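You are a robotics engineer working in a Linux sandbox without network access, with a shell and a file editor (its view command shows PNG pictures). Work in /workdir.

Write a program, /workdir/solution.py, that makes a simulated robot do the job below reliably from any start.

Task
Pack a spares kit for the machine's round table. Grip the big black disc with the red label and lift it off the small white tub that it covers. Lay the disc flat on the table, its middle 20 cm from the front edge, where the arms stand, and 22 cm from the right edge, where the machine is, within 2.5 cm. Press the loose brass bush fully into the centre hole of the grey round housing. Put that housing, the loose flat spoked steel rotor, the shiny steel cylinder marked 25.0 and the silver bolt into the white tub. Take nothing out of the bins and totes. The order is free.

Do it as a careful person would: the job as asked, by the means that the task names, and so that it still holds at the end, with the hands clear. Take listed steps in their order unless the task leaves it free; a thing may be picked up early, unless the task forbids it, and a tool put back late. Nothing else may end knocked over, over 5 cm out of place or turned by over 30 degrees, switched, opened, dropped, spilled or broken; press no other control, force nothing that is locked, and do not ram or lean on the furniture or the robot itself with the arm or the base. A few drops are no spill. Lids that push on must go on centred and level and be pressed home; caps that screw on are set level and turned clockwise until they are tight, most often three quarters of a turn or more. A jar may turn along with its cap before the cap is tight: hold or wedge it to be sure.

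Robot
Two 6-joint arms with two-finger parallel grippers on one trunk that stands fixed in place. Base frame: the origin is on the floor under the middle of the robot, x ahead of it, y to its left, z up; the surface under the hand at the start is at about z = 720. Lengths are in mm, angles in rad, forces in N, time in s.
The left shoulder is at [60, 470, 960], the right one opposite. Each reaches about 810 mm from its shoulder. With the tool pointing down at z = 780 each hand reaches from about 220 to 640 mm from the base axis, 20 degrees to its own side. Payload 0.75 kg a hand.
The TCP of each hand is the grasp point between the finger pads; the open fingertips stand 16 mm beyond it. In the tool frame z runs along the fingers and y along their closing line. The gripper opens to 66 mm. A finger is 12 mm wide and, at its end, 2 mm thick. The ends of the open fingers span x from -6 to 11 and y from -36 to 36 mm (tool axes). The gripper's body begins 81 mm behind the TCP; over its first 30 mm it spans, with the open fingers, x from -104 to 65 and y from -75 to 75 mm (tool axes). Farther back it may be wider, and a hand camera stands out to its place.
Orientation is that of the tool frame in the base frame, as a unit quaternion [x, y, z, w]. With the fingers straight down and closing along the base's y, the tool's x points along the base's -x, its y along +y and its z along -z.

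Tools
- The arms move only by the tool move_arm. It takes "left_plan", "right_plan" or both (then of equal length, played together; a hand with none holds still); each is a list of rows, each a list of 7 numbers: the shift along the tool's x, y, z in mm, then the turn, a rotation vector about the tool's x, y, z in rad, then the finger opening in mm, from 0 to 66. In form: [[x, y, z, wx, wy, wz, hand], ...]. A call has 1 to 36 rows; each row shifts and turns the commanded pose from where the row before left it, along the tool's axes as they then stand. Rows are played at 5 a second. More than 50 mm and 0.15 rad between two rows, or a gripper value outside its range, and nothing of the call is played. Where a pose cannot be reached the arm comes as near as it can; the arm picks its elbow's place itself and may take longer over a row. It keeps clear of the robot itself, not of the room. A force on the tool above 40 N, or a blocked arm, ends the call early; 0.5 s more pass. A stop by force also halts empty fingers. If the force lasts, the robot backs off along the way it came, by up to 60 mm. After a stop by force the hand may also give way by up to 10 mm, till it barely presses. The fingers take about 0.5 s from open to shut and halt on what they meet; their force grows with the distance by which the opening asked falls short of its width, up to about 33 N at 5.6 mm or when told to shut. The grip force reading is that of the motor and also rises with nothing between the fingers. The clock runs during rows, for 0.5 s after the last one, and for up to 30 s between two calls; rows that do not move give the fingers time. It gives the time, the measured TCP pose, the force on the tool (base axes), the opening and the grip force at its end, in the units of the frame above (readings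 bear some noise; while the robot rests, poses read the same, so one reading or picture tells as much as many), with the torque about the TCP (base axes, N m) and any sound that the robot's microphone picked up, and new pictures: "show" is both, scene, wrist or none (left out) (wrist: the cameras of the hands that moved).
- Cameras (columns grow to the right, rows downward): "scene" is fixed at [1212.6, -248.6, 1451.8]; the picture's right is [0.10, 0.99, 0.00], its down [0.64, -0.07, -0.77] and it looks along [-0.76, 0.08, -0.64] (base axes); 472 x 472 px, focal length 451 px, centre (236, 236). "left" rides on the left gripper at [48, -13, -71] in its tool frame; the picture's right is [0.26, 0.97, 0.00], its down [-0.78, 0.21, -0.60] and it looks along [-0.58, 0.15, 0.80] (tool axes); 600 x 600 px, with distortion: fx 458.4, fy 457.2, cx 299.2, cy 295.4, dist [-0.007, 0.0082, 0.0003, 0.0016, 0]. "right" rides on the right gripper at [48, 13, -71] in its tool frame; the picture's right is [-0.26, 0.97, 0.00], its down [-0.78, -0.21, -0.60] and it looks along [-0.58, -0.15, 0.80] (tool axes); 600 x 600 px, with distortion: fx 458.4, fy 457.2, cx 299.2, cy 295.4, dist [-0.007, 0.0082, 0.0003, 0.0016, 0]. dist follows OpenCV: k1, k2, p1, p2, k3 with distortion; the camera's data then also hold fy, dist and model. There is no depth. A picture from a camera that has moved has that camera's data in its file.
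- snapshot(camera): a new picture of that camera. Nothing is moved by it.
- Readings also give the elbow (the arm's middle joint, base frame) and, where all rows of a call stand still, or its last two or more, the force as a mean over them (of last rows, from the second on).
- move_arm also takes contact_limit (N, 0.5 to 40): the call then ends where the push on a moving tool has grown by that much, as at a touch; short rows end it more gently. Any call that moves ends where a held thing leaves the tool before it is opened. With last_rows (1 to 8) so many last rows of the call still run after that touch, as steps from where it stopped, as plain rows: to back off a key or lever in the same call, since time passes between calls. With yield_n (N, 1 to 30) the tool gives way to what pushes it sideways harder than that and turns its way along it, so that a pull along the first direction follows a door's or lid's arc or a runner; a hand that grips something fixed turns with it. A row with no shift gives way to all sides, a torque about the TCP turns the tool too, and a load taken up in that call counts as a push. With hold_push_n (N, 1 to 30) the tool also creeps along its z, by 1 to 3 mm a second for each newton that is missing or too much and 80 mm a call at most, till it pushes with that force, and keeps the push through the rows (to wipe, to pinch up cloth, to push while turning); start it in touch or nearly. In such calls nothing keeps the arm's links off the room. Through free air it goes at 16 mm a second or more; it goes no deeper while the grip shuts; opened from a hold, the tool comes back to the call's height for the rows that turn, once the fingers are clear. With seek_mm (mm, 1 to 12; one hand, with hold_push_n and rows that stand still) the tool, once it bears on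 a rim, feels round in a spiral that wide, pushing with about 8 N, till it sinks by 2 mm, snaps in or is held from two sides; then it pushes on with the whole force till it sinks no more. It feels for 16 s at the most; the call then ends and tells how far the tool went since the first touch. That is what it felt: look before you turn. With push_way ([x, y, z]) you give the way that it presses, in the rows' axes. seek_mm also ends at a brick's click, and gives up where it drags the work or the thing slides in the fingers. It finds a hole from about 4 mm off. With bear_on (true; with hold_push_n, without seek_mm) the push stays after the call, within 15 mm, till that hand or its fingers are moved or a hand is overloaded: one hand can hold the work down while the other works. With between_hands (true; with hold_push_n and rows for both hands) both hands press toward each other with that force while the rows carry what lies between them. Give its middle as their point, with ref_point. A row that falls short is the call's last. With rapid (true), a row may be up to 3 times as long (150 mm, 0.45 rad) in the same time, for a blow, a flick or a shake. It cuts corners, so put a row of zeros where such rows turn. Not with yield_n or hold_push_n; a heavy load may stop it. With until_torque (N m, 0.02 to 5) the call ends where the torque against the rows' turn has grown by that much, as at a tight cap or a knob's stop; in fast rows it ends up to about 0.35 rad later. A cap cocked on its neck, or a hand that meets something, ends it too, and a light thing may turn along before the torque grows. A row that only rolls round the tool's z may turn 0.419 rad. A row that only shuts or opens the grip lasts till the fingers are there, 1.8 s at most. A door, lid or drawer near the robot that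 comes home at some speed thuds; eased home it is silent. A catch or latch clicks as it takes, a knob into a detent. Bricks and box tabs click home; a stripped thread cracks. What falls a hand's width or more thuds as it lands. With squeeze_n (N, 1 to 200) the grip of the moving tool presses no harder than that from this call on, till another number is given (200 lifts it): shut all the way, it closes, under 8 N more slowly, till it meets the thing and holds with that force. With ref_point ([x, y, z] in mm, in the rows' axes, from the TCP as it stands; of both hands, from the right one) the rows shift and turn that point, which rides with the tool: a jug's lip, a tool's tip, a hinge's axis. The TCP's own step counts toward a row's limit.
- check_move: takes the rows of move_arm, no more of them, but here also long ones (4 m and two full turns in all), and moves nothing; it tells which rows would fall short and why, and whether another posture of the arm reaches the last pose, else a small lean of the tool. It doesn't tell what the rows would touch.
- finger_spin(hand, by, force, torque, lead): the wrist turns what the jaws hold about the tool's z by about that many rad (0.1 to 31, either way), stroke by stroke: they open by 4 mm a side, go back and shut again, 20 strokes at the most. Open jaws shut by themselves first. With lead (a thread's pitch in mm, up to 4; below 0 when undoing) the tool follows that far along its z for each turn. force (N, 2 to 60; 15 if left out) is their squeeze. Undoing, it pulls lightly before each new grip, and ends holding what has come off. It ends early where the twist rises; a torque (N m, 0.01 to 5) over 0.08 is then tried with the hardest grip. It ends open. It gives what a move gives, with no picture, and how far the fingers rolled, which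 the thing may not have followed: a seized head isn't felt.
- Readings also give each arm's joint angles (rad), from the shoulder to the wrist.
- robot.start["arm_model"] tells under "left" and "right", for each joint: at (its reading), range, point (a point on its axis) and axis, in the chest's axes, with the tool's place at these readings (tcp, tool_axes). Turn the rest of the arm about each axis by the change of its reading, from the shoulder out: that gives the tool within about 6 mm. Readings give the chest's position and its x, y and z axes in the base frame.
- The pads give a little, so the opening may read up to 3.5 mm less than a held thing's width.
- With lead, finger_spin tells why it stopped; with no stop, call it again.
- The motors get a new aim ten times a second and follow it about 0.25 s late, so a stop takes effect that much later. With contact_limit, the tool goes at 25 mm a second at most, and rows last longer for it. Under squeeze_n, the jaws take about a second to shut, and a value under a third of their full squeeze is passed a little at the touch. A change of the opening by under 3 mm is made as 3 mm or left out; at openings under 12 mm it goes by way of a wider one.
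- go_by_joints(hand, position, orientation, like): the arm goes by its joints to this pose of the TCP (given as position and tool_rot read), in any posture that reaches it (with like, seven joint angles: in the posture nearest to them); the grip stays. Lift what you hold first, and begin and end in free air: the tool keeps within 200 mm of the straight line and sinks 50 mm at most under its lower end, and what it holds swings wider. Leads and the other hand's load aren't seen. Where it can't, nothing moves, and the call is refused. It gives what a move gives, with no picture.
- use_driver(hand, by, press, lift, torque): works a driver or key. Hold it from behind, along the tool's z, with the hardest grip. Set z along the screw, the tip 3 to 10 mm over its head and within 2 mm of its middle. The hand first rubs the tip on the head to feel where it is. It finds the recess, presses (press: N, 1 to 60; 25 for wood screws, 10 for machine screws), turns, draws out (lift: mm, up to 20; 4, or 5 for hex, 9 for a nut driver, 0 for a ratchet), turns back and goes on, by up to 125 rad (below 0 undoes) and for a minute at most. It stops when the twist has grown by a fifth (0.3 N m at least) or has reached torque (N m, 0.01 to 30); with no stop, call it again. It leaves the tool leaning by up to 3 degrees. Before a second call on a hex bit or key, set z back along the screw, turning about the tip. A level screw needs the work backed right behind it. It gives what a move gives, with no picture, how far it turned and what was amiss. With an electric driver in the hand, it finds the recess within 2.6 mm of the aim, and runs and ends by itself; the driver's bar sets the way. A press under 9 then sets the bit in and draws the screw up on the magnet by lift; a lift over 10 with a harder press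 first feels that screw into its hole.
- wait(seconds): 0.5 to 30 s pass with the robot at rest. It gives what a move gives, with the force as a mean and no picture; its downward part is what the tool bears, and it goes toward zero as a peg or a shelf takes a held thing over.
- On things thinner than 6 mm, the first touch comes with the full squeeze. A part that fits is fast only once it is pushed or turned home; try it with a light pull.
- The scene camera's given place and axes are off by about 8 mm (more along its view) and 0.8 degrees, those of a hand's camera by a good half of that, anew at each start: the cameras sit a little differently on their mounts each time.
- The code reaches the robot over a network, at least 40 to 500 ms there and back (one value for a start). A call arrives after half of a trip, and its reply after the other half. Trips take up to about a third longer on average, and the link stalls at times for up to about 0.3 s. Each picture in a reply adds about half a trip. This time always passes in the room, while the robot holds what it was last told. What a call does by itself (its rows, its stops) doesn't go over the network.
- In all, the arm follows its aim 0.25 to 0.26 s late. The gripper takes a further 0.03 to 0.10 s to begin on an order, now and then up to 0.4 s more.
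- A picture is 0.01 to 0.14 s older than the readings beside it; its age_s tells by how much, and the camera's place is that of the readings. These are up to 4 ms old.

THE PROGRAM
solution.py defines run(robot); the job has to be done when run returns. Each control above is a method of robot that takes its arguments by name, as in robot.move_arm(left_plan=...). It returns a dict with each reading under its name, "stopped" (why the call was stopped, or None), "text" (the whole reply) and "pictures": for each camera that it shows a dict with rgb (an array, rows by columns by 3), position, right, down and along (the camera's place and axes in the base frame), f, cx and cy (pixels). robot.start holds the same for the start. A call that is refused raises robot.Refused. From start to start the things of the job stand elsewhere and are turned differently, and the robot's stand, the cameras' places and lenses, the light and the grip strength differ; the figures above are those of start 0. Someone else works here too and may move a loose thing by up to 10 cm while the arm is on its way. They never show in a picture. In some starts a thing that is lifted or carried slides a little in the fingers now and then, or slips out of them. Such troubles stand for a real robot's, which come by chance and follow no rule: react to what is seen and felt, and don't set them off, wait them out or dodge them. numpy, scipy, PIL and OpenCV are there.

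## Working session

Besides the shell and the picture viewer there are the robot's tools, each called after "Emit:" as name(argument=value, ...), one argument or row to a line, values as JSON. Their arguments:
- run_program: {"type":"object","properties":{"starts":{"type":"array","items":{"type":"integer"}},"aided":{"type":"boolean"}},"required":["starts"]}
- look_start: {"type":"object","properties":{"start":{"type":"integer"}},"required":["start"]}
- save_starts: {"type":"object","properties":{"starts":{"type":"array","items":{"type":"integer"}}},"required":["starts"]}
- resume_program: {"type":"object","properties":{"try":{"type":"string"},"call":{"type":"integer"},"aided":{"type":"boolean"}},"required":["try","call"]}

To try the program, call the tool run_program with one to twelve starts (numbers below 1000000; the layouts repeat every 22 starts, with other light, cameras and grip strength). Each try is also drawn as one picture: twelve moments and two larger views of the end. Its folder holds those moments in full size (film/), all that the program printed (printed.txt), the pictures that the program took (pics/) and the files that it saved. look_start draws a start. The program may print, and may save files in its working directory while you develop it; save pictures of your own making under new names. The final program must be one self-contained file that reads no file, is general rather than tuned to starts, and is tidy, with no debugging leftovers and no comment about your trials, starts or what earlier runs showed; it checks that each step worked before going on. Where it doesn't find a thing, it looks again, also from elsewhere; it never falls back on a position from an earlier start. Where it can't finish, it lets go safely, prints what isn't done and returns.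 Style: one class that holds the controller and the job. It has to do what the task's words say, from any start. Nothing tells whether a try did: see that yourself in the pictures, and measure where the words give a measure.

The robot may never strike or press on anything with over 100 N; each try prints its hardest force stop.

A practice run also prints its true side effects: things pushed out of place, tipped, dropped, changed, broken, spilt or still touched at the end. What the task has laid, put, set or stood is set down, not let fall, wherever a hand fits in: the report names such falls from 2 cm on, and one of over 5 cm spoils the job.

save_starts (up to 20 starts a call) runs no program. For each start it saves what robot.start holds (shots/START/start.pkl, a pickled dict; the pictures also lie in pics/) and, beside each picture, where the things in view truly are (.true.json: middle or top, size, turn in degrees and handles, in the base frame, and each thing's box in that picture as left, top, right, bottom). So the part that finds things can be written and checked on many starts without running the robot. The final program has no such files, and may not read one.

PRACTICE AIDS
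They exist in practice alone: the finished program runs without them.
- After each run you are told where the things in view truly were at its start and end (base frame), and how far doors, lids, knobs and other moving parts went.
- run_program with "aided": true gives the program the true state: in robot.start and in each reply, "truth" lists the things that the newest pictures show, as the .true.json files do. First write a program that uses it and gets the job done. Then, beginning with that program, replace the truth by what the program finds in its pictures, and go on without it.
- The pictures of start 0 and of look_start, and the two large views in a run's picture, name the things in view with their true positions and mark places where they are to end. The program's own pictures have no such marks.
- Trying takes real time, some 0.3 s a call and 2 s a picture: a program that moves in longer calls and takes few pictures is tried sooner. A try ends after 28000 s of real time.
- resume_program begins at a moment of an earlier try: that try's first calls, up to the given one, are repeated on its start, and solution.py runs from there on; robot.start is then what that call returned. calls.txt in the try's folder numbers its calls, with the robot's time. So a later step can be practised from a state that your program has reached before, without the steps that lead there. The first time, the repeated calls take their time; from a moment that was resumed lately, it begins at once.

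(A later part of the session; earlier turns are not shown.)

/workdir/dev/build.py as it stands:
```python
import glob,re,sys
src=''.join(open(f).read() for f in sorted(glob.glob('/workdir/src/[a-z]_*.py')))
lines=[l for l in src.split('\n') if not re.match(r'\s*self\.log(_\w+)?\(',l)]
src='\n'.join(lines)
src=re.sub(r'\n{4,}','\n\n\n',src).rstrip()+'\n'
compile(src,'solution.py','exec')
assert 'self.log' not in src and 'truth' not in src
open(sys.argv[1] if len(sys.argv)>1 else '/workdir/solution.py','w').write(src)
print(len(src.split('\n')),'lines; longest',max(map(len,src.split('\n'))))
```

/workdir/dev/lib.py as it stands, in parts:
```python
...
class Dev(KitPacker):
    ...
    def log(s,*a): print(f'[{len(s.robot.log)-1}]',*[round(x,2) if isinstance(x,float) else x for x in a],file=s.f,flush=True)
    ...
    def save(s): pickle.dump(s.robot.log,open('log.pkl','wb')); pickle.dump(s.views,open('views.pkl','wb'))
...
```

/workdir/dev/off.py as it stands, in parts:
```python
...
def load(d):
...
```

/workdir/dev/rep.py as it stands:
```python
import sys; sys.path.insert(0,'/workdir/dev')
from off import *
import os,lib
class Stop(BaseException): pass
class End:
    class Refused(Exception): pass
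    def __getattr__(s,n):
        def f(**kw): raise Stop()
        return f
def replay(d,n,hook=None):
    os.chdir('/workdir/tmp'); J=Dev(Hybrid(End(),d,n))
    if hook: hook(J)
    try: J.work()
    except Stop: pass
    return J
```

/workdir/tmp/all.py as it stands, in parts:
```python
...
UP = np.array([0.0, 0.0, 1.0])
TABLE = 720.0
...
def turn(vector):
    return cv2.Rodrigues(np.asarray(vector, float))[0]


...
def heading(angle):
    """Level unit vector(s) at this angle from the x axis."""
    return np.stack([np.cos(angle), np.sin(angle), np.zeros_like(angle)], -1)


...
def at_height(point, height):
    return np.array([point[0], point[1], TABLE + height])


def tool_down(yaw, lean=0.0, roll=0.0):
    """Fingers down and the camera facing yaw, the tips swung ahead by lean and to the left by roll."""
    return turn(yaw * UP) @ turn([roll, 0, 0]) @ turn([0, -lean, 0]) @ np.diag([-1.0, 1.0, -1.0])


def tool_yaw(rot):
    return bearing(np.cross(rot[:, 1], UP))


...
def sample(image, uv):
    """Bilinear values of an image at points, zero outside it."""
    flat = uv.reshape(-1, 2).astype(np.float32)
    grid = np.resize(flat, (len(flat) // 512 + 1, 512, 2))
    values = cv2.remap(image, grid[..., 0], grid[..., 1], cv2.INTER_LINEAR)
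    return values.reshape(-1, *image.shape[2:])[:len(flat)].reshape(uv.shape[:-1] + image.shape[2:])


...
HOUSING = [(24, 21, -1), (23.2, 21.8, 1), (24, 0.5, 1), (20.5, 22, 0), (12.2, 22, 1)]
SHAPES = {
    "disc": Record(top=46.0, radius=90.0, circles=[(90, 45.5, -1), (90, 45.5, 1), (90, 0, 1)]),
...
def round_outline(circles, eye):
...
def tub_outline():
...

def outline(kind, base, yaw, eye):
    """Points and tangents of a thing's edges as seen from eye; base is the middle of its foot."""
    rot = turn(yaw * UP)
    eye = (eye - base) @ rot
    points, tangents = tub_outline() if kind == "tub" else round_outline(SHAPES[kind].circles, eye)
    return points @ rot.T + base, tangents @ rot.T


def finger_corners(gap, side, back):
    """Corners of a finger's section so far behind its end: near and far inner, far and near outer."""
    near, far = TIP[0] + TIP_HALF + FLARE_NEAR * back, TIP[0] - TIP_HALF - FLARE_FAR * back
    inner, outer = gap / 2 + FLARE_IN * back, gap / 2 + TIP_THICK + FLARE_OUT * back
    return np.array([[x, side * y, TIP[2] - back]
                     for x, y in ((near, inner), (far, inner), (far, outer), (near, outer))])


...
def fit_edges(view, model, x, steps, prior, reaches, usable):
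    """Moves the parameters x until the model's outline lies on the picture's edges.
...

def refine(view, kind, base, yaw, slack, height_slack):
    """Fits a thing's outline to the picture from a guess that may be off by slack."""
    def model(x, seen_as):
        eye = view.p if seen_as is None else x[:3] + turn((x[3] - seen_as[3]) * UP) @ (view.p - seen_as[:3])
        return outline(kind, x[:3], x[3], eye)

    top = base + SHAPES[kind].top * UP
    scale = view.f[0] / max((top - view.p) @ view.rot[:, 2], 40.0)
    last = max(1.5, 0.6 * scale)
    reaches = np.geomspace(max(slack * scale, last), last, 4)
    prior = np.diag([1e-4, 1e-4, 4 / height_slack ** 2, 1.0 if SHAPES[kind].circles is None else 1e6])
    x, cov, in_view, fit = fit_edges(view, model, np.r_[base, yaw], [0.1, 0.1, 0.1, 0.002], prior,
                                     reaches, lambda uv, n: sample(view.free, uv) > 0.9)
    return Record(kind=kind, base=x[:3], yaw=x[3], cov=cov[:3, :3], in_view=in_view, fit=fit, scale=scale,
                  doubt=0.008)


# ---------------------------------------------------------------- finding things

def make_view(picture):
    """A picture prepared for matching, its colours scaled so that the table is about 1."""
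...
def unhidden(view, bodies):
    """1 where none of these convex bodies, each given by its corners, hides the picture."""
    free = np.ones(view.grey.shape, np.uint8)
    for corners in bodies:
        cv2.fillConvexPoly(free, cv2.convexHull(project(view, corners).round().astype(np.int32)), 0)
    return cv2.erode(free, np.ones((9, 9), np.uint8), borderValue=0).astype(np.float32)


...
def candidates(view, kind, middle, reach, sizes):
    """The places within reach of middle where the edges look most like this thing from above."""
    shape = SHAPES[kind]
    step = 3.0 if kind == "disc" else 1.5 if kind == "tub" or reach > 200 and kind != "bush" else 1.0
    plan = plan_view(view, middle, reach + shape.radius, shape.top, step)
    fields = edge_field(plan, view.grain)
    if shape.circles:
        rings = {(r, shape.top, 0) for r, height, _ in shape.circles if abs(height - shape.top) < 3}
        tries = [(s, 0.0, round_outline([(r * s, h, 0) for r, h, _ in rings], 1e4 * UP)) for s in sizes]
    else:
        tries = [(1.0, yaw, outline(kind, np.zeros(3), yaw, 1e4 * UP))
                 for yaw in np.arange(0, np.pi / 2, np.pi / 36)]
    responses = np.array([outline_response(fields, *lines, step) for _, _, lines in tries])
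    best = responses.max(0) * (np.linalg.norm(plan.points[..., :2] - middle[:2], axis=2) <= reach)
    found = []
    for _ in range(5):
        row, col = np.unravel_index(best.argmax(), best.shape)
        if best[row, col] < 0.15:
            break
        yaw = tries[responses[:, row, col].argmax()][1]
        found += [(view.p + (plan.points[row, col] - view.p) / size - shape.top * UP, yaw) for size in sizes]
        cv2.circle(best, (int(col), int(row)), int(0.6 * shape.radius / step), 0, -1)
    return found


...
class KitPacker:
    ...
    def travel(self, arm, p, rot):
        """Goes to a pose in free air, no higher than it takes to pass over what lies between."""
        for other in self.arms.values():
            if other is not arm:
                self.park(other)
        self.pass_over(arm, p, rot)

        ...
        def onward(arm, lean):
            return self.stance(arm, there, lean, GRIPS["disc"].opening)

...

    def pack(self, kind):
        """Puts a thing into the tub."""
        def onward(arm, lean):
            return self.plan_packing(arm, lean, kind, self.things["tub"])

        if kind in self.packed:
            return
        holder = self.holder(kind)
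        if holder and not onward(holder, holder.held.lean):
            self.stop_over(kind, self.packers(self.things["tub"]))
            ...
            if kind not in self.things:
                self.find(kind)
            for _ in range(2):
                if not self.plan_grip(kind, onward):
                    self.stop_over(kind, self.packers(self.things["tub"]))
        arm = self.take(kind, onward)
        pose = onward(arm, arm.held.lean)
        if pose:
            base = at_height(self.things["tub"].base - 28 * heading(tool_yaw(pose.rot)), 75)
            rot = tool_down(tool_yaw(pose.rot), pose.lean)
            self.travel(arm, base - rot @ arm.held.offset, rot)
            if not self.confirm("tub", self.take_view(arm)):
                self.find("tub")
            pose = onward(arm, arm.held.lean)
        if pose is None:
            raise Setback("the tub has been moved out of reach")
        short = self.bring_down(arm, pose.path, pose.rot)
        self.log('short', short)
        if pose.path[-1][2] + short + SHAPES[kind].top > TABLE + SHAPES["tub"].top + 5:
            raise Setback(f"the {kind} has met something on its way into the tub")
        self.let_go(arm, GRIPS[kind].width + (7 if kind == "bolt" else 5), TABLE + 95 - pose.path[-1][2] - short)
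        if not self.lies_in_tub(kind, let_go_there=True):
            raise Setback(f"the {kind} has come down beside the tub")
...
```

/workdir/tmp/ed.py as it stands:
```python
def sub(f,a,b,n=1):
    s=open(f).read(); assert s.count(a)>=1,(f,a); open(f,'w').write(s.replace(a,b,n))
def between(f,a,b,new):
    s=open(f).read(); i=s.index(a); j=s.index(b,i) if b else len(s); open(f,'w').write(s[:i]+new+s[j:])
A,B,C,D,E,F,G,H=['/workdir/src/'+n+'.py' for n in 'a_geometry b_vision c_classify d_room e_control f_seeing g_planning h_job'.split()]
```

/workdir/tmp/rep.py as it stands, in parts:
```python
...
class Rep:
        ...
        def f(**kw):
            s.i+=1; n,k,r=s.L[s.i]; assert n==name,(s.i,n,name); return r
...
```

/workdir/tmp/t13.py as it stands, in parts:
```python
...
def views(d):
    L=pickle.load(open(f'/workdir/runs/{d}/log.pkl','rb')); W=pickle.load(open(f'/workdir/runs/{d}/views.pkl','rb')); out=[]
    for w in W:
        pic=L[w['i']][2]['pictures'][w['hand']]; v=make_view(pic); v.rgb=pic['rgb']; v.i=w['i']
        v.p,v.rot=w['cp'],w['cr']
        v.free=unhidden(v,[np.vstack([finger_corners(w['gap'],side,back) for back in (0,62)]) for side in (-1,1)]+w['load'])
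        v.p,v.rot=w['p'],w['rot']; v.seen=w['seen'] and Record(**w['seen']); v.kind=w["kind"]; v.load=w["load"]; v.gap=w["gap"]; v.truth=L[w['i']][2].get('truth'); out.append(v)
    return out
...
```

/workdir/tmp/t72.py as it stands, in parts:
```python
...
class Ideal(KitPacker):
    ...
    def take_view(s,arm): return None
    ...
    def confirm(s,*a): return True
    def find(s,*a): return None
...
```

```bash
cd /workdir; python3 dev/build.py; cmp solution.py tmp/good_043.py && echo same; cat tmp/rep.py tmp/t70.py tmp/t71.py tmp/t72.py tmp/sum2.sh; ls runs | wc -l; ls runs/*/log.pkl | wc -l; ls runs/*/log.pkl | sed 's/_start.*//' | sort | uniq -c | tr '\n' ' '; df -h /workdir | tail -1
```

```text
1836 lines; longest 120
same
import sys; sys.path.insert(0,'/workdir/dev')
from lib import *
import io,os
class Rep:
    class Refused(Exception): pass
    def __init__(s,d):
        s.L=pickle.load(open(f'/workdir/runs/{d}/log.pkl','rb')); s.start=s.L[0][2]; s.i=0
    def __getattr__(s,name):
        def f(**kw):
            s.i+=1; n,k,r=s.L[s.i]; assert n==name,(s.i,n,name); return r
        return f
def fresh(d,cls=Dev):
    R=Rep(d); J=cls.__new__(cls); J.f=io.StringIO(); J.views=[]; KitPacker.__init__(J,Spy(R)); return J
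from rep import *
J=fresh(sys.argv[1])
c0=J.calibrate
def cal(rough=False):
    print('before',rough,[ (s.arm.hand[0],list(s.sightings)) for s in J.shots]); c0(rough)
    for h,a in J.arms.items(): print(h,np.degrees(a.errors[:6]),a.errors[6:9],np.degrees(a.errors[9:]))
    for s in J.shots:
        print(s.arm.hand[0],{k:(x.sight-sight_of(s.arm,s.q,np.r_[x.mark.xy,x.height])[0]).round(1) for k,x in s.sightings.items()})
J.calibrate=cal
J.survey()
from rep import *
J=fresh(sys.argv[1]); V=[]
def gather(kind,views,rough):
    V.extend(views); raise StopIteration
J.gather=gather
try: J.survey()
except StopIteration: pass
tr=J.robot.truth
for i,v in enumerate(V[:5]):
    for kind in ('disc','housing','cylinder','rotor'):
        level=TABLE+25*(kind=='disc'); out=[]
        for base,yaw in candidates(v,kind,np.r_[450,0,level],400,(0.9,0.95,1,1.05,1.1)):
            s=refine(v,kind,base,yaw,6 if kind=='disc' else 2.5,20)
            if span(s.base,tr[kind]['centre'])<90: out.append(s)
        if out:
            s=max(out,key=lambda s:s.fit); print(i,kind,s.base-np.r_[tr[kind]['centre'][:2],level],'fit %.2f view %.2f'%(s.fit,s.in_view),looks_right(v,s))
# offline: do planned packing moves turn out playable?
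from rep import *
import copy
d=sys.argv[1]
if not os.path.exists(f'state_{d}.pkl'):
    J=fresh(d); J.survey(); st={k:v for k,v in vars(J).items() if k not in('robot','f','views','reply','shots')}; pickle.dump(st,open(f'state_{d}.pkl','wb'))
class Ideal(KitPacker):
    def log(s,*a): pass
    def log_move(s,arm,goal,q,way): arm.q=q; arm.p,arm.rot,_=true_pose(arm,q)
    def play(s,arm,c): arm.gap=arm.opening or s.w
    def take_view(s,arm): return None
    def spot(s,*a): return True
    def confirm(s,*a): return True
    def find(s,*a): return None
    def lies_in_tub(s,kind,let_go_there=False): s.packed[kind]=s.things.pop(kind); return True
    def shut_on(s,arm,thing,lean): s.w=GRIPS[thing.kind].width-1; super().shut_on(arm,thing,lean)
    def move(s,arm,*goals,**k):
        try: super().move(arm,*goals,**{**k,'free':False})
        except Setback:
            q=arm.q; st=(arm.p,arm.rot)
            for g in goals:
                for sh in np.linspace(0,1,30):
                    p,rot=between(*st,*g,sh); qn=true_joints(arm,p,rot,q)
                    if qn is None:
                        print('   fail',arm.hand,'goal',goals.index(g) if len(goals)==1 else [i for i,x in enumerate(goals) if x is g],len(goals),'share %.2f'%sh,p.round(),'yaw %.0f lean %.0f'%(np.degrees(tool_yaw(rot)),np.degrees(np.arccos(-rot[2,2]))),'D %.0f'%np.linalg.norm(p-200*rot[:,2]-arm.shoulder),'q',q.round(2).tolist(),arm.held and arm.held.kind); raise
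                    q=qn
                st=g
            raise
rng=np.random.default_rng(int(sys.argv[2])); bad=0
for t in range(int(sys.argv[3])):
    J=Ideal.__new__(Ideal); vars(J).update(pickle.load(open(f'state_{d}.pkl','rb'))); J.uncovered=True
    for a in J.arms.values(): a.errors[:6]=rng.normal(0,0.035,6); a.p,a.rot,_=true_pose(a,a.q)
    tub=np.array([rng.uniform(380,480),rng.uniform(-120,60),TABLE]); sh=min((a.shoulder for a in J.arms.values()),key=lambda s:span(s,tub))
    J.things['tub']=Record(kind='tub',base=tub,level=TABLE,yaw=bearing(tub-sh)+rng.uniform(-0.8,0.8),mark=None)
    J.things['disc']=set_at(J.things['disc'],J.goal); J.things.pop('bush'); J.things['bushed housing']=Record(**{**vars(J.things.pop('housing')),'kind':'bushed housing'})
    for k in LAYOUT:
        while True:
            b=np.array([rng.uniform(260,620),rng.uniform(-250,330),TABLE])
            if beside(b[None],J.obstacles(k)).min()>55: break
        J.things[k]=set_at(J.things[k],b,rng.uniform(-3,3))
    for k in LAYOUT:
        try: J.pack(k)
        except Setback as e: print(t,k,e,'tub',J.things['tub'].base.round(),round(np.degrees(J.things['tub'].yaw)),J.things[k].base.round()); bad+=1; break
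print('bad',bad); print({h:a.limits.round(2).tolist() for h,a in J.arms.items()})
#!/bin/bash
# very short digest
for d in /workdir/runs/$1_*; do echo -n "$(basename $d): "; grep "SETBACK\|HANGING\|press 16\|press 21\|press 24\|press 4.0\|proud\|short\|make room\|NONE\|top press" $d/out.txt | sed 's/ truth.*//; s/; the commanded.*//; s/.*press 4.0.*/t/; s/.*press 16.*/P/; s/.*press 21.*/P21/; s/.*press 24.*/P24/; s/.*HANGING.*/H/; s/.*short \([-0-9]*\).*/s\1/; s/.*top press/tp/; s/.*proud \([^ ]*\) \([TF]\).*/pr\1\2/; s/ see \(.*\) NONE/no-\1/; s/the right arm was stopped in row [0-9]* (right hand)://' | tr '\n' ' ' | sed 's/  */ /g' | cut -c1-700; echo; done
155
134
      1 runs/004       1 runs/005       1 runs/006       6 runs/007       1 runs/008       1 runs/009       1 runs/011       3 runs/012       1 runs/013       1 runs/017       2 runs/018       2 runs/019       1 runs/020       1 runs/021       1 runs/022       1 runs/023       2 runs/024       4 runs/025       4 runs/026       4 runs/027       6 runs/028       4 runs/029       5 runs/030       5 runs/031       4 runs/032       8 runs/034       7 runs/035       7 runs/036       5 runs/037      11 runs/038      11 runs/039       1 runs/040       1 runs/041      11 runs/042       9 runs/045 /dev/vda        252G   14G   69G  17% /
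```

```bash
cd /workdir/tmp; python3 - <<'E'
from ed import *
sub(H,'''            base = at_height(self.things["tub"].base - 28 * heading(tool_yaw(pose.rot)), 75)
            rot = tool_down(tool_yaw(pose.rot), pose.lean)
            self.travel(arm, base - rot @ arm.held.offset, rot)
            if not self.confirm("tub", self.take_view(arm)):
                self.find("tub")
            pose = onward(arm, arm.held.lean)
''','''            self.sight_tub(arm, tool_down(tool_yaw(pose.rot), pose.lean))
            pose = onward(arm, arm.held.lean)
''')
sub(H,'''    def pack(self, kind):
''','''    def sight_tub(self, arm, rot):
        """Brings the held thing over the tub, so far back that its rim shows if the arm reaches there."""
        above = at_height(self.things["tub"].base, 75) - rot @ arm.held.offset
        places = [above - back * heading(tool_yaw(rot)) for back in (28, 14, 0, -14)]
        self.travel(arm, min(places, key=lambda p: max(np.linalg.norm(p - 200 * rot[:, 2] - arm.shoulder), 578)), rot)
        if not self.confirm("tub", self.take_view(arm)):
            self.find("tub")

    def pack(self, kind):
''')
E
(time python3 t72.py 045_start305 1 60) 2>&1 | tail -40 & (python3 t72.py 045_start305 2 60) 2>&1 | tail -40; wait
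```

```text
2 cylinder no hand gets at the cylinder tub [420.  90. 720.] -92 [613.   9. 720.]
3 bolt no hand gets at the bolt tub [447.  43. 720.] -14 [612. 106. 720.]
10 rotor no hand gets at the rotor tub [390.  60. 720.] 5 [590. -18. 720.]
11 bolt no hand gets at the bolt tub [ 382. -111.  720.] 62 [577.   4. 720.]
18 bolt no hand gets at the bolt tub [434. -63. 720.] 19 [615. 109. 720.]
23 rotor no hand gets at the rotor tub [430. -36. 720.] 48 [594.  -1. 720.]
24 cylinder no hand gets at the cylinder tub [426. -42. 720.] 61 [578. -16. 720.]
31 bolt no hand gets at the bolt tub [436.  36. 720.] -73 [590. -61. 720.]
32 rotor no hand gets at the rotor tub [427. -68. 720.] 52 [575.  -3. 720.]
33 bolt no hand gets at the bolt tub [394. -51. 720.] 14 [588.  21. 720.]
43 bolt no hand gets at the bolt tub [438. -46. 720.] 55 [594.  33. 720.]
50 bolt no hand gets at the bolt tub [ 434. -116.  720.] 18 [ 614. -104.  720.]
   fail left goal [1] 2 share 0.45 [336. -30. 814.] yaw 112 lean 14 D 527 q [1.11, 0.79, 1.24, 0.0, 0.92, 2.98] bolt
51 bolt the left arm can't reach that far tub [405.  60. 720.] -16 [ 262. -111.  720.]
52 bolt no hand gets at the bolt tub [393.  45. 720.] -84 [548.  22. 720.]
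54 bolt no hand gets at the bolt tub [384.  22. 720.] -49 [507. -30. 720.]
55 cylinder no hand gets at the cylinder tub [456. -59. 720.] 84 [617. -47. 720.]
bad 16
{'left': [[-3.05, -1.82, 0.03, -3.05, -1.83, -3.05], [3.05, 1.22, 3.11, 3.05, 2.2, 3.05]], 'right': [[-3.05, -1.82, 0.03, -3.05, -1.83, -3.05], [3.05, 1.22, 3.11, 3.05, 2.2, 3.05]]}
4 rotor no hand gets at the rotor tub [411. -16. 720.] 95 [607. -17. 720.]
18 bushed housing no hand gets at the bushed housing tub [400. -69. 720.] 60 [619.  26. 720.]
24 bushed housing no hand gets at the bushed housing tub [450. -97. 720.] 60 [570. -35. 720.]
25 bolt no hand gets at the bolt tub [449. -59. 720.] 86 [570. -73. 720.]
26 bolt no hand gets at the bolt tub [381.  -5. 720.] 31 [ 604. -137.  720.]
30 bushed housing no hand gets at the bushed housing tub [465. -58. 720.] 22 [614. -26. 720.]
37 bolt no hand gets at the bolt tub [391. -35. 720.] 15 [563.  22. 720.]
49 rotor no hand gets at the rotor tub [384. -42. 720.] 48 [614.  -9. 720.]
56 bolt no hand gets at the bolt tub [ 401. -101.  720.] 31 [518.  -8. 720.]
58 bolt no hand gets at the bolt tub [436. -73. 720.] 47 [611.  39. 720.]
bad 10
{'left': [[-3.05, -1.82, 0.03, -3.05, -1.83, -3.05], [3.05, 1.22, 3.11, 3.05, 2.2, 3.05]], 'right': [[-3.05, -1.82, 0.03, -3.05, -1.83, -3.05], [3.05, 1.22, 3.11, 3.05, 2.2, 3.05]]}

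real	2m59.018s
user	2m55.931s
sys	0m1.935s
```

```bash
cd /workdir; grep -v "  mv" runs/045_start305/out.txt | cut -c1-200 | sed -n '/DROP/,$p' | head -50; ls runs/045_start305 runs/045_start305/pics | head -60; cat runs/045_start305/printed.txt | head -30
```

```text
[108] DROP bolt [400.1 -42.7 785.6]
[112] SETBACK the held thing left the tool
[118]   see tub [405.4  -9.  719.2] yaw -0 fit 1.00 view 1.00 truth ([399.0, -6.0, 750.0], 720.0, -90.0, 0)
[118]       -> [405.1  -9.1 719.9]
[118] in tub bolt None None
[120]   see bolt NONE truth ([371.0, -20.0, 731.0], 717.0, -68.0, 60)
[122]   see bolt NONE truth ([371.0, -20.0, 731.0], 717.0, -68.0, 60)
[124]   see bolt NONE truth ([371.0, -20.0, 731.0], 717.0, -68.0, 60)
[127]   see bolt NONE truth ([371.0, -20.0, 731.0], 717.0, -68.0, 60)
[129]   see bolt NONE truth ([371.0, -20.0, 731.0], 717.0, -68.0, 60)
[131]   see bolt NONE truth ([371.0, -20.0, 731.0], 717.0, -68.0, 60)
[133]   see bolt NONE truth ([371.0, -20.0, 731.0], 717.0, -68.0, 60)
[136]   see bolt NONE truth ([371.0, -20.0, 731.0], 717.0, -68.0, 60)
[138]   see bolt NONE truth ([371.0, -20.0, 731.0], 717.0, -68.0, 60)
[140]   see bolt NONE truth ([371.0, -20.0, 731.0], 717.0, -68.0, 60)
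[142]   see bolt NONE truth ([371.0, -20.0, 731.0], 717.0, -68.0, 60)
[142] SETBACK the bolt is nowhere to be seen
[143] grip cylinder left lean 0.0 yaw -33.36 cost 1.93 draw [0. 0. 0.] []
[146]   see cylinder [485.8 190.5 717.9] yaw 0 fit 0.95 view 1.00 truth ([478.0, 194.0, 732.0], 720.0, 92.0, 0)
[146]       -> [485.1 191.1 719.8]
[148]   see cylinder [485.9 190.9 719.1] yaw 0 fit 0.93 view 1.00 truth ([478.0, 194.0, 732.0], 720.0, 92.0, 0)
[148]       -> [485.4 191.3 719.7]
[152] stopover cylinder [285.  15. 720.]
[158] grip cylinder right lean 10.0 yaw 34.85 cost 0.88 draw [0. 0. 0.] []
[161]   see cylinder [288.7  10.9 718.2] yaw 0 fit 0.98 view 1.00 truth ([283.0, 13.0, 732.0], 720.0, 92.0, 0)
[161]       -> [288.1  10.6 719.8]
[163]   see cylinder [288.6  10.4 719.7] yaw 0 fit 0.97 view 1.00 truth ([283.0, 13.0, 732.0], 720.0, 92.0, 0)
[163]       -> [288.6  10.4 719.9]
[170]   see tub [403.7  -8.9 720.3] yaw -0 fit 0.92 view 0.68 truth ([399.0, -6.0, 750.0], 720.0, -90.0, 0)
[170]       -> [404.1  -8.6 720.1]
[172] short 0.83
[178]   see tub [409.8 -15.1 719.6] yaw 1 fit 1.00 view 0.99 truth ([404.0, -13.0, 750.0], 720.0, -89.0, 0)
[178]       -> [409.4 -15.3 720. ]
[178] in tub cylinder [-22.4  -4.5   1.6] 1.0
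[178] grip bushed housing left lean 10.0 yaw -54.31 cost 1.7 draw [0. 0. 0.] []
[181]   see bushed housing [307.5 125.2 719.9] yaw -0 fit 0.95 view 1.00 truth ([301.0, 127.0, 735.0], 720.0, -160.0, 0)
[181]       -> [307.4 125.7 720. ]
[183]   see bushed housing [307.6 125.1 719.8] yaw 0 fit 0.89 view 1.00 truth ([301.0, 127.0, 735.0], 720.0, -160.0, 0)
[183]       -> [308.  125.8 720. ]
[190]   see tub [405.5 -15.1 717.8] yaw 90 fit 0.95 view 0.43 truth ([404.0, -13.0, 750.0], 720.0, -89.0, 0)
[190]       -> [405.  -13.6 718.9]
[192] short -0.21
[198]   see tub [404.1  -9.3 716.2] yaw 2 fit 1.00 view 1.00 truth ([400.0, -7.0, 750.0], 720.0, -87.0, 0)
[198]       -> [404.   -8.7 719.8]
[198] in tub bushed housing [23.1  3.   4. ] 0.78
[198] SETBACK no hand gets at the bolt
[201]   see bolt NONE truth ([368.0, -20.0, 733.0], 724.0, -83.0, 0)
[204]   see bolt NONE truth ([368.0, -20.0, 733.0], 724.0, -83.0, 0)
[206]   see bolt NONE truth ([368.0, -20.0, 733.0], 724.0, -83.0, 0)
[209]   see bolt NONE truth ([368.0, -20.0, 733.0], 724.0, -83.0, 0)
runs/045_start305:
calls.txt
film
film.png
log.pkl
out.txt
pics
printed.txt
solution.py
views.pkl

runs/045_start305/pics:
000_left.json
000_left.png
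000_right.json
000_right.png
000_scene.json
000_scene.png
007_right.json
007_right.png
009_right.json
009_right.png
012_right.json
012_right.png
015_right.json
015_right.png
018_right.json
018_right.png
023_left.json
023_left.png
025_left.json
025_left.png
029_left.json
029_left.png
032_left.json
032_left.png
038_right.json
038_right.png
059_right.json
059_right.png
062_right.json
062_right.png
080_right.json
080_right.png
082_right.json
082_right.png
087_left.json
087_left.png
089_left.json
089_left.png
098_left.json
098_left.png
100_left.json
100_left.png
105_left.json
105_left.png
107_left.json
107_left.png
112_left.json
112_left.png
Setback: the right arm was stopped in row 18 (right hand): the held thing left the tool; the commanded pose is now the measured one
Setback: the held thing left the tool
Setback: the bolt is nowhere to be seen
Setback: no hand gets at the bolt
Setback: the bolt is nowhere to be seen
Setback: the disc lies off its place
Not done: packing the bolt
```

```bash
cd /workdir/tmp; cat > t73.py <<'E'
import pickle,sys,numpy as np
from PIL import Image
ims=[]
for d in ('045_start301','045_start303'):
    V=pickle.load(open(f'/workdir/runs/{d}/views.pkl','rb')); L=pickle.load(open(f'/workdir/runs/{d}/log.pkl','rb'))
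    row=[]
    for v in V[-3:]:
        print(d,v['i'],v['kind'],v['hand'],v['p'].round(),v['seen'] and v['seen']['base'])
        i=v['i']
        while not L[i][2].get('pictures'): i-=1
        row.append(L[i][2]['pictures'][v['hand']]['rgb'])
        print([ {k:t[k] for k in t if k in('centre','foot_top_z','tilt','yaw')} for t in L[i][2]['truth'] if t['name'] in('disc','weighing tub')])
    ims.append(np.hstack(row))
Image.fromarray(np.vstack(ims).astype(np.uint8)).save('lean.png')
E
python3 t73.py; grep -n DROP -A8 ../runs/045_start30[13]/out.txt | cut -c1-220; cat ../runs/045_start301/solution.py
```

```text
045_start301 41 disc right [ 356. -172. 1051.] None
[{'centre': [471.0, -84.0, 782.0], 'yaw': -99.0, 'tilt': 24, 'foot_top_z': [709.0, 854.0]}, {'centre': [461.0, -50.0, 750.0], 'yaw': -75.0, 'tilt': 0, 'foot_top_z': [720.0, 780.0]}]
045_start301 43 disc right [ 397. -235. 1079.] None
[{'centre': [471.0, -84.0, 782.0], 'yaw': -99.0, 'tilt': 24, 'foot_top_z': [709.0, 854.0]}, {'centre': [461.0, -50.0, 750.0], 'yaw': -75.0, 'tilt': 0, 'foot_top_z': [720.0, 780.0]}]
045_start301 45 disc right [ 289.  -95. 1053.] None
[{'centre': [471.0, -84.0, 782.0], 'yaw': -99.0, 'tilt': 24, 'foot_top_z': [709.0, 854.0]}, {'centre': [461.0, -50.0, 750.0], 'yaw': -75.0, 'tilt': 0, 'foot_top_z': [720.0, 780.0]}]
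045_start303 41 disc right [ 314. -198. 1057.] None
[{'centre': [390.0, -166.0, 778.0], 'yaw': -70.0, 'tilt': 21, 'foot_top_z': [707.0, 850.0]}, {'centre': [464.0, -50.0, 750.0], 'yaw': -91.0, 'tilt': 0, 'foot_top_z': [720.0, 780.0]}]
045_start303 43 disc right [ 344. -216. 1094.] None
[{'centre': [390.0, -166.0, 778.0], 'yaw': -70.0, 'tilt': 21, 'foot_top_z': [707.0, 850.0]}, {'centre': [464.0, -50.0, 750.0], 'yaw': -91.0, 'tilt': 0, 'foot_top_z': [720.0, 780.0]}]
045_start303 45 disc right [ 317. -141. 1090.] None
[{'centre': [390.0, -166.0, 778.0], 'yaw': -70.0, 'tilt': 21, 'foot_top_z': [707.0, 850.0]}, {'centre': [464.0, -50.0, 750.0], 'yaw': -91.0, 'tilt': 0, 'foot_top_z': [720.0, 780.0]}]
../runs/045_start301/out.txt:33:[33] DROP disc [ 452.8 -139.9  798.9]
../runs/045_start301/out.txt-34-[39]   mv r t 117.2 to [ 453. -139.  937.] err [-1.4 -2.   2.4] D 449 F [0.3, -0.6, -2.2] gap 65.8  
../runs/045_start301/out.txt-35-[40]   mv r t 120.5 to [ 390. -157.  977.] err [-1.5 -1.9 -0.5] D 528 F [-3.3, -3.4, -2.0] gap 65.8  
../runs/045_start301/out.txt-36-[41] guess [ 455.2 -136.7  720. ]
../runs/045_start301/out.txt-37-[41]   see disc NONE truth ([471.0, -84.0, 782.0], 709.0, -99.0, 24)
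../runs/045_start301/out.txt-38-[42]   mv r t 124.4 to [ 413. -204. 1005.] err [ 0.7  0.3 -0.2] D 525 F [10.2, 8.7, 4.0] gap 65.8  
../runs/045_start301/out.txt-39-[43] guess [ 455.2 -136.7  720. ]
../runs/045_start301/out.txt-40-[43]   see disc NONE truth ([471.0, -84.0, 782.0], 709.0, -99.0, 24)
../runs/045_start301/out.txt-41-[44]   mv r t 130.0 to [ 336. -107.  986.] err [1.2 0.5 0.8] D 505 F [6.5, 8.9, 2.8] gap 65.8  
--
../runs/045_start303/out.txt:33:[33] DROP disc [ 388.8 -185.   793. ]
../runs/045_start303/out.txt-34-[39]   mv r t 121.1 to [ 388. -184.  933.] err [-0.1 -0.7  2.7] D 364 F [2.1, 1.5, -0.2] gap 66.1  
../runs/045_start303/out.txt-35-[40]   mv r t 125.1 to [ 344. -188.  977.] err [-1.7 -1.3 -2.2] D 495 F [-3.3, -3.0, -3.7] gap 66.1  
../runs/045_start303/out.txt-36-[41] guess [ 390.2 -180.7  720. ]
../runs/045_start303/out.txt-37-[41]   see disc NONE truth ([390.0, -166.0, 778.0], 707.0, -70.0, 21)
../runs/045_start303/out.txt-38-[42]   mv r t 129.0 to [ 359. -199. 1010.] err [-0.3 -0.2 -0.3] D 517 F [-0.6, -2.0, -2.8] gap 66.1  
../runs/045_start303/out.txt-39-[43] guess [ 390.2 -180.7  720. ]
../runs/045_start303/out.txt-40-[43]   see disc NONE truth ([390.0, -166.0, 778.0], 707.0, -70.0, 21)
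../runs/045_start303/out.txt-41-[44]   mv r t 134.6 to [ 343. -153. 1007.] err [1.5 0.3 1.1] D 520 F [9.9, 10.2, 4.6] gap 66.1  
import sys; sys.path.insert(0,'/workdir/dev')
import lib
from lib import *
def run(robot):
    n=start_no(); J=Dropper(robot)
    try:
        if n in (300,301,302,303):
            off={300:55,301:35,302:85,303:120}[n]
            J.drops=[('disc',lambda J,foot,gone: span(foot,J.things['tub'].base)>off)]
            J.attempt(J.survey)
            try: J.lay_disc()
            except Setback as e: print(e)
            arm=J.arms['right']; J.forget_hold(arm); J.set_opening(arm,OPEN); J.move(arm,(arm.p+50*UP,arm.rot),free=False)
            for d,a in ((300,0),(330,0.7),(330,-0.7)):
                v=J.look_at([arm],J.things['disc'].base+46*UP,d,a)
                if v: J.log('guess',J.things['disc'].base); J.log_seen('disc',None,v)
        elif n==305:
            lib.ATTEMPTS=2
            J.drops=[('bolt',lambda J,foot,gone: J.uncovered and within(J.things['tub'],foot)>20)]
            J.work()
        else:
            far={304:22,306:70,307:50,308:40}[n]
            J.drops=[('bush',lambda J,foot,gone: gone>far)]
            J.attempt(J.survey)
            try: J.enter_bush()
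            except Setback as e: print(e)
            arm=J.holder('bush'); J.forget_hold(arm); J.set_opening(arm,OPEN); J.move(arm,(arm.p+50*UP,arm.rot),free=False)
            v=J.look_at([arm],J.things['bush'].base,250); J.log_seen('bush',None,v)
    finally: J.save()
```

View /workdir/tmp/lean.png

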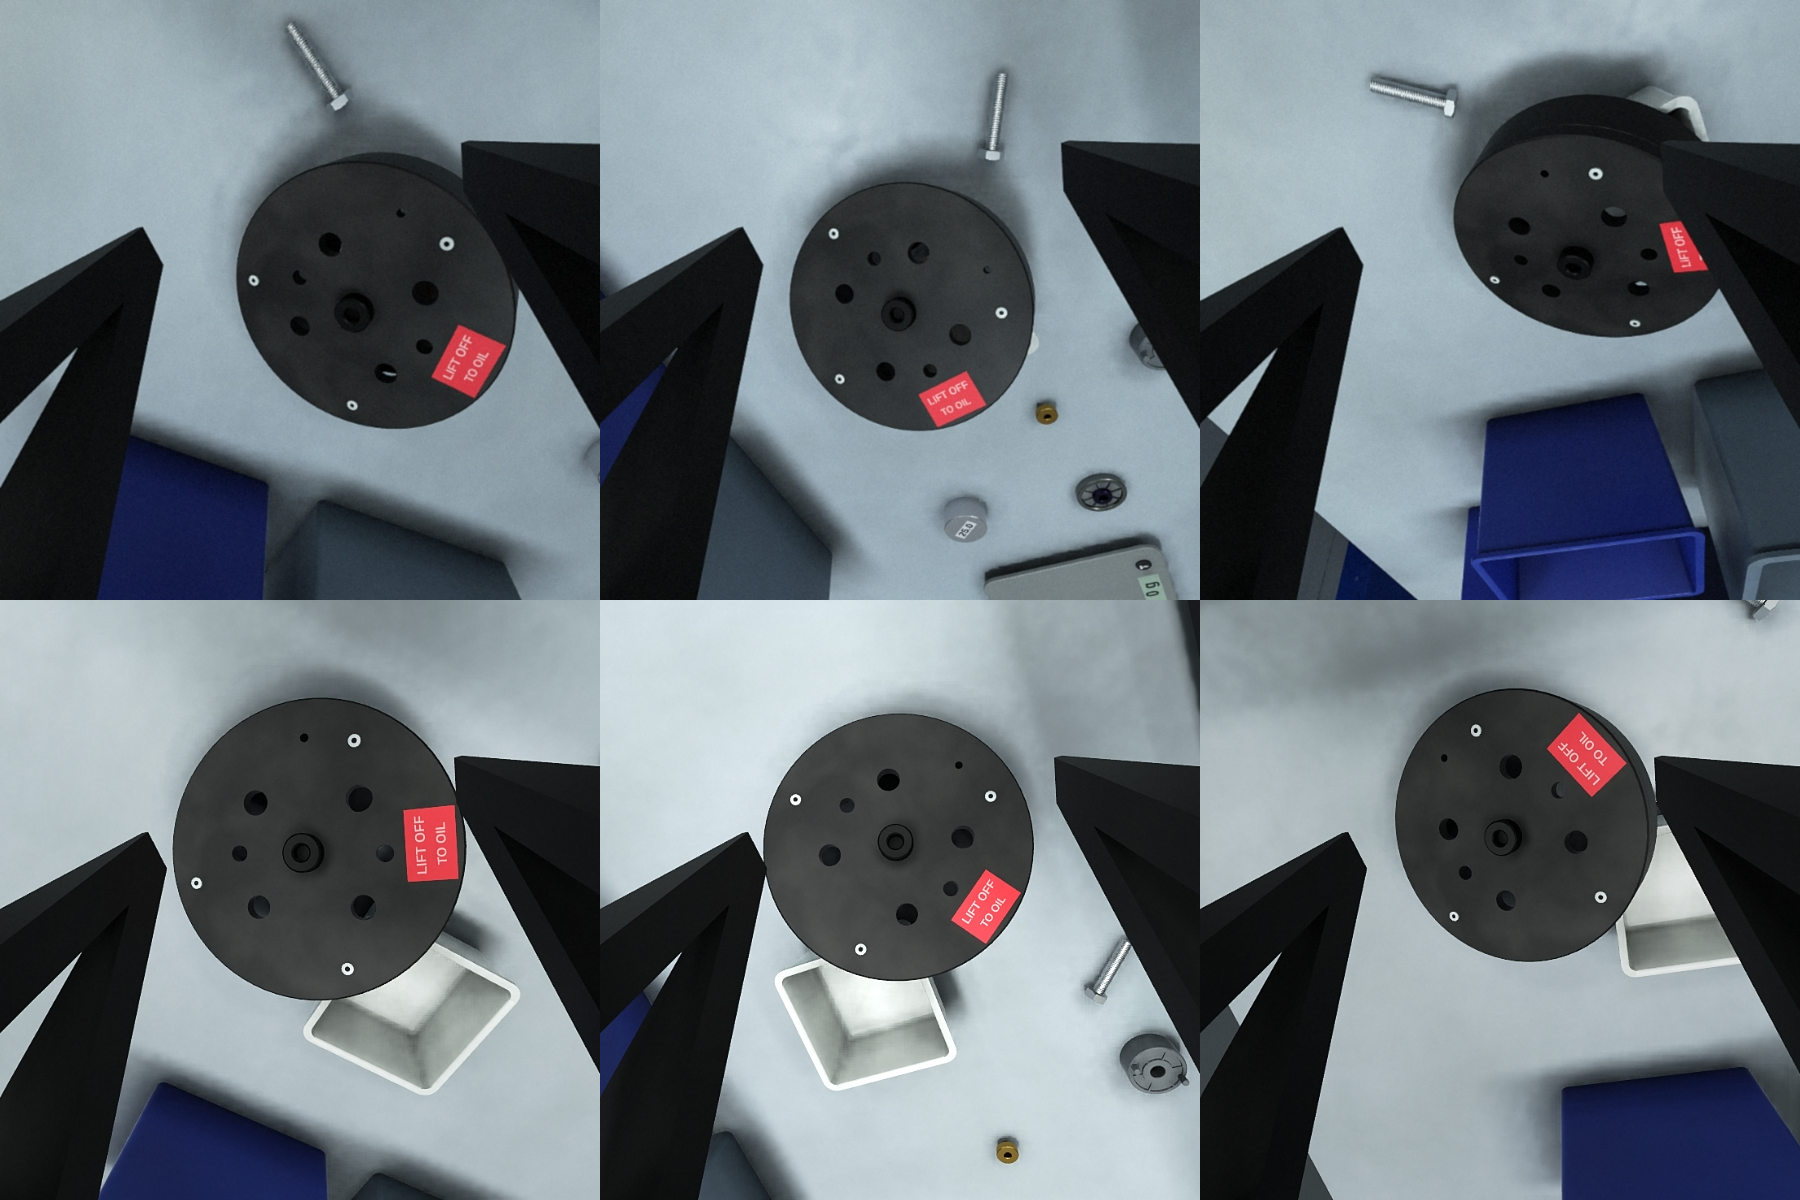

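```bash
cd /workdir/tmp; python3 - <<'E'
from ed import *
between(B,'def outline(kind, base, yaw, eye):','def finger_corners','''def outline(kind, eye, more=()):
    """Points and tangents of a thing's edges as seen from eye, all in its own frame; with more circles."""
    return tub_outline() if kind == "tub" else round_outline(SHAPES[kind].circles + list(more), eye)


''')
between(B,'def refine(view','# ---------------------------------------------------------------- finding','''def refine(view, kind, base, yaw, slack, height_slack, tilt=None):
    """Fits a thing's outline to the picture from a guess that may be off by slack.

    Given a guess of its tilt, a turn about x and y at the middle of its top, the disc is fitted in that too.
    """
    top, count = SHAPES[kind].top * UP, 4 if tilt is None else 6

    def axes(x):
        return turn(np.r_[x[4:], 0, 0, 0][:3]) @ turn(x[3] * UP)

    def model(x, seen_as):
        shown, rot = x if seen_as is None else seen_as, axes(x)
        points, tangents = outline(kind, (view.p - shown[:3] - top) @ axes(shown) + top, BOSS * (tilt is not None))
        return (points - top) @ rot.T + x[:3] + top, tangents @ rot.T

    scale = view.f[0] / max((base + top - view.p) @ view.rot[:, 2], 40.0)
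    last = max(1.5, 0.6 * scale)
    reaches = np.geomspace(max(slack * scale, last), last, count)
    prior = np.diag([1e-4, 1e-4, 4 / height_slack ** 2, 1.0 if SHAPES[kind].circles is None else 1e6, 30, 30][:count])
    x, cov, in_view, fit = fit_edges(view, model, np.r_[base, yaw, () if tilt is None else tilt],
                                     ([0.1] * 3 + [0.002] * 3)[:count], prior, reaches,
                                     lambda uv, n: sample(view.free, uv) > 0.9)
    return Record(kind=kind, base=x[:3], yaw=x[3], tilt=np.r_[x[4:], 0, 0, 0][:3], cov=cov[:3, :3], in_view=in_view,
                  fit=fit, scale=scale, doubt=0.008)


''')
sub(B,'''        tries = [(1.0, yaw, outline(kind, np.zeros(3), yaw, 1e4 * UP))
                 for yaw in np.arange(0, np.pi / 2, np.pi / 36)]
''','''        tries = [(1.0, yaw, [lines @ turn(yaw * UP).T for lines in tub_outline()])
                 for yaw in np.arange(0, np.pi / 2, np.pi / 36)]
''')
sub(B,'''SHAPES = {''','''BOSS = [(11.8, 56, 0), (5.5, 56, 0)]
SHAPES = {''')
E
grep -n "outline(" ../src/*.py ../dev/lib.py
cat > t74.py <<'E'
from rep import *
import time
def load(d):
    V=pickle.load(open(f'/workdir/runs/{d}/views.pkl','rb')); L=pickle.load(open(f'/workdir/runs/{d}/log.pkl','rb'))
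    for v in V:
        if v['kind']!='disc': continue
        i=v['i']
        while not L[i][2].get('pictures'): i-=1
        view=make_view(L[i][2]['pictures'][v['hand']]); view.p,view.rot=v['cp'],v['cr']
        view.free=unhidden(view,[np.vstack([finger_corners(v['gap'],s,b) for b in (0,62)]) for s in (-1,1)]+v['load']); view.p,view.rot=v['p'],v['rot']
        yield view,[t for t in L[i][2]['truth'] if t['name']=='disc'][0],v
if __name__=='__main__':
  for d,g in (('045_start301',(455,-137)),('045_start303',(390,-181)),('045_start302',(400,-180)),('045_start300',(400,-150))):
    for view,tr,v in list(load(d))[-3:]:
        t=time.time(); out=[]
        C=candidates(view,'disc',np.r_[g,TABLE+30],130,(0.85,1.0,1.15))
        for base,yaw in C:
            for tilt in [np.zeros(2),*(0.4*heading(np.arange(6)*np.pi/3)[:,:2])]:
                out.append(refine(view,'disc',base,0.,14,60,tilt))
        out.sort(key=lambda s:-s.fit*s.in_view**0.5)
        print(d,tr['centre'],tr['tilt'],len(C),'t %.1f'%(time.time()-t))
        for s in out[:1]+out[3:4]+out[8:9]: print('   ',s.base+46*UP-18*turn(s.tilt)@UP,np.degrees(s.tilt[:2]),'%.1f fit %.2f view %.2f'%(np.degrees(np.linalg.norm(s.tilt)),s.fit,s.in_view))
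E
python3 t74.py
```

```text
../src/b_vision.py:30:def round_outline(circles, eye):
../src/b_vision.py:42:def tub_outline():
../src/b_vision.py:52:def outline(kind, eye, more=()):
../src/b_vision.py:54:    return tub_outline() if kind == "tub" else round_outline(SHAPES[kind].circles + list(more), eye)
../src/b_vision.py:65:def finger_outline(gap):
../src/b_vision.py:131:    points, tangents = finger_outline(gap)
../src/b_vision.py:155:        points, tangents = outline(kind, (view.p - shown[:3] - top) @ axes(shown) + top, BOSS * (tilt is not None))
../src/b_vision.py:240:        tries = [(s, 0.0, round_outline([(r * s, h, 0) for r, h, _ in rings], 1e4 * UP)) for s in sizes]
../src/b_vision.py:242:        tries = [(1.0, yaw, [lines @ turn(yaw * UP).T for lines in tub_outline()])
045_start301 [471.0, -84.0, 782.0] 24 15 t 2.3
    [464.3 -68.3 779. ] [  8.7 -10.5] 13.7 fit 0.45 view 0.86
    [452.1 -76.2 803.5] [8.7 0.7] 8.7 fit 0.40 view 0.85
    [461.6 -76.3 779.1] [-23.5   1. ] 23.5 fit 0.36 view 0.88
045_start301 [471.0, -84.0, 782.0] 24 12 t 1.8
    [472.  -81.  782.9] [23.   5.4] 23.6 fit 0.72 view 1.00
    [467.8 -84.4 802. ] [19.1 13.2] 23.2 fit 0.41 view 1.00
    [474.1 -68.1 780.7] [8.9 3.5] 9.6 fit 0.38 view 1.00
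045_start301 [471.0, -84.0, 782.0] 24 15 t 2.2
    [466.  -58.  769.9] [  8.1 -17.1] 18.9 fit 0.41 view 0.87
    [447.2 -94.3 766.6] [ 21.2 -14.5] 25.6 fit 0.36 view 0.91
    [501.2 -51.1 732.1] [  1.3 -34.5] 34.5 fit 0.35 view 0.85
045_start303 [390.0, -166.0, 778.0] 21 12 t 1.8
    [ 395.  -168.5  778.6] [18.7 -9.9] 21.1 fit 0.95 view 0.96
    [ 392.8 -163.8  778.5] [ -6.2 -21.4] 22.3 fit 0.70 view 0.95
    [ 394.3 -166.2  777.3] [ 12.4 -12.9] 17.9 fit 0.60 view 0.95
045_start303 [390.0, -166.0, 778.0] 21 15 t 2.2
    [ 395.  -169.1  778.5] [18.4 -9.9] 20.9 fit 0.98 view 0.97
    [ 395.4 -166.7  777. ] [ 3.  -8.3] 8.8 fit 0.72 view 0.97
    [ 395.4 -167.   776. ] [ 6.7 -8.8] 11.1 fit 0.69 view 0.97
045_start303 [390.0, -166.0, 778.0] 21 6 t 0.8
    [ 395.4 -167.5  778.1] [ 16.8 -10.4] 19.7 fit 0.71 view 0.96
    [ 395.3 -167.3  778.4] [ 16.8 -10.3] 19.7 fit 0.68 view 0.95
    [ 396.4 -165.7  771.2] [  8.  -11.6] 14.1 fit 0.52 view 0.97
045_start302 [466.0, -173.0, 748.0] 0 3 t 0.5
    [ 457.4 -166.5  747.5] [0.  0.5] 0.5 fit 0.91 view 0.96
    [ 457.4 -166.4  747.5] [0.  0.5] 0.5 fit 0.91 view 0.96
    [ 457.4 -166.5  747.6] [-0.   0.5] 0.5 fit 0.90 view 0.96
045_start302 [466.0, -173.0, 748.0] 0 3 t 0.5
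    [ 457.9 -167.   747.5] [0.1 0.1] 0.1 fit 0.87 view 1.00
    [ 456.6 -169.2  745.3] [ 26.6 -15.6] 30.9 fit 0.59 view 1.00
    [ 446.5 -171.8  771.8] [-9.3 -1.4] 9.4 fit 0.45 view 1.00
045_start302 [466.0, -173.0, 748.0] 0 6 t 0.9
    [ 457.8 -166.5  744.8] [-1.2 -2.5] 2.8 fit 0.69 view 0.96
    [ 455.6 -165.4  748. ] [-1.6 -2. ] 2.6 fit 0.56 view 0.96
    [ 457.2 -156.8  753.1] [-11.1   5.4] 12.4 fit 0.39 view 1.00
045_start300 [488.0, 2.0, 773.0] 0 6 t 0.9
    [474.1  -4.2 746.4] [ 32.4 -12.8] 34.9 fit 0.43 view 0.97
    [458.5 -25.1 775.8] [ 11.7 -12.6] 17.2 fit 0.39 view 0.88
    [473.4 -19.8 754.9] [-13.8 -25.4] 28.9 fit 0.30 view 0.92
045_start300 [488.0, 2.0, 773.0] 0 6 t 0.9
    [484.1 -11.5 741.5] [ 11.7 -20.9] 24.0 fit 0.39 view 1.00
    [484.1 -22.7 738.4] [-27.3   2.4] 27.4 fit 0.36 view 1.00
    [480.2  -2.9 725.8] [11.2 23.9] 26.4 fit 0.33 view 1.00
045_start300 [488.0, 2.0, 773.0] 0 3 t 0.5
    [433.9 -18.2 779.2] [ 9.7 -1.5] 9.8 fit 0.41 view 0.88
    [406.8 -24.7 805.3] [5.2 1.1] 5.3 fit 0.33 view 0.80
    [468.3 -27.2 742.8] [ 0.6 -0.8] 0.9 fit 0.29 view 0.95
```

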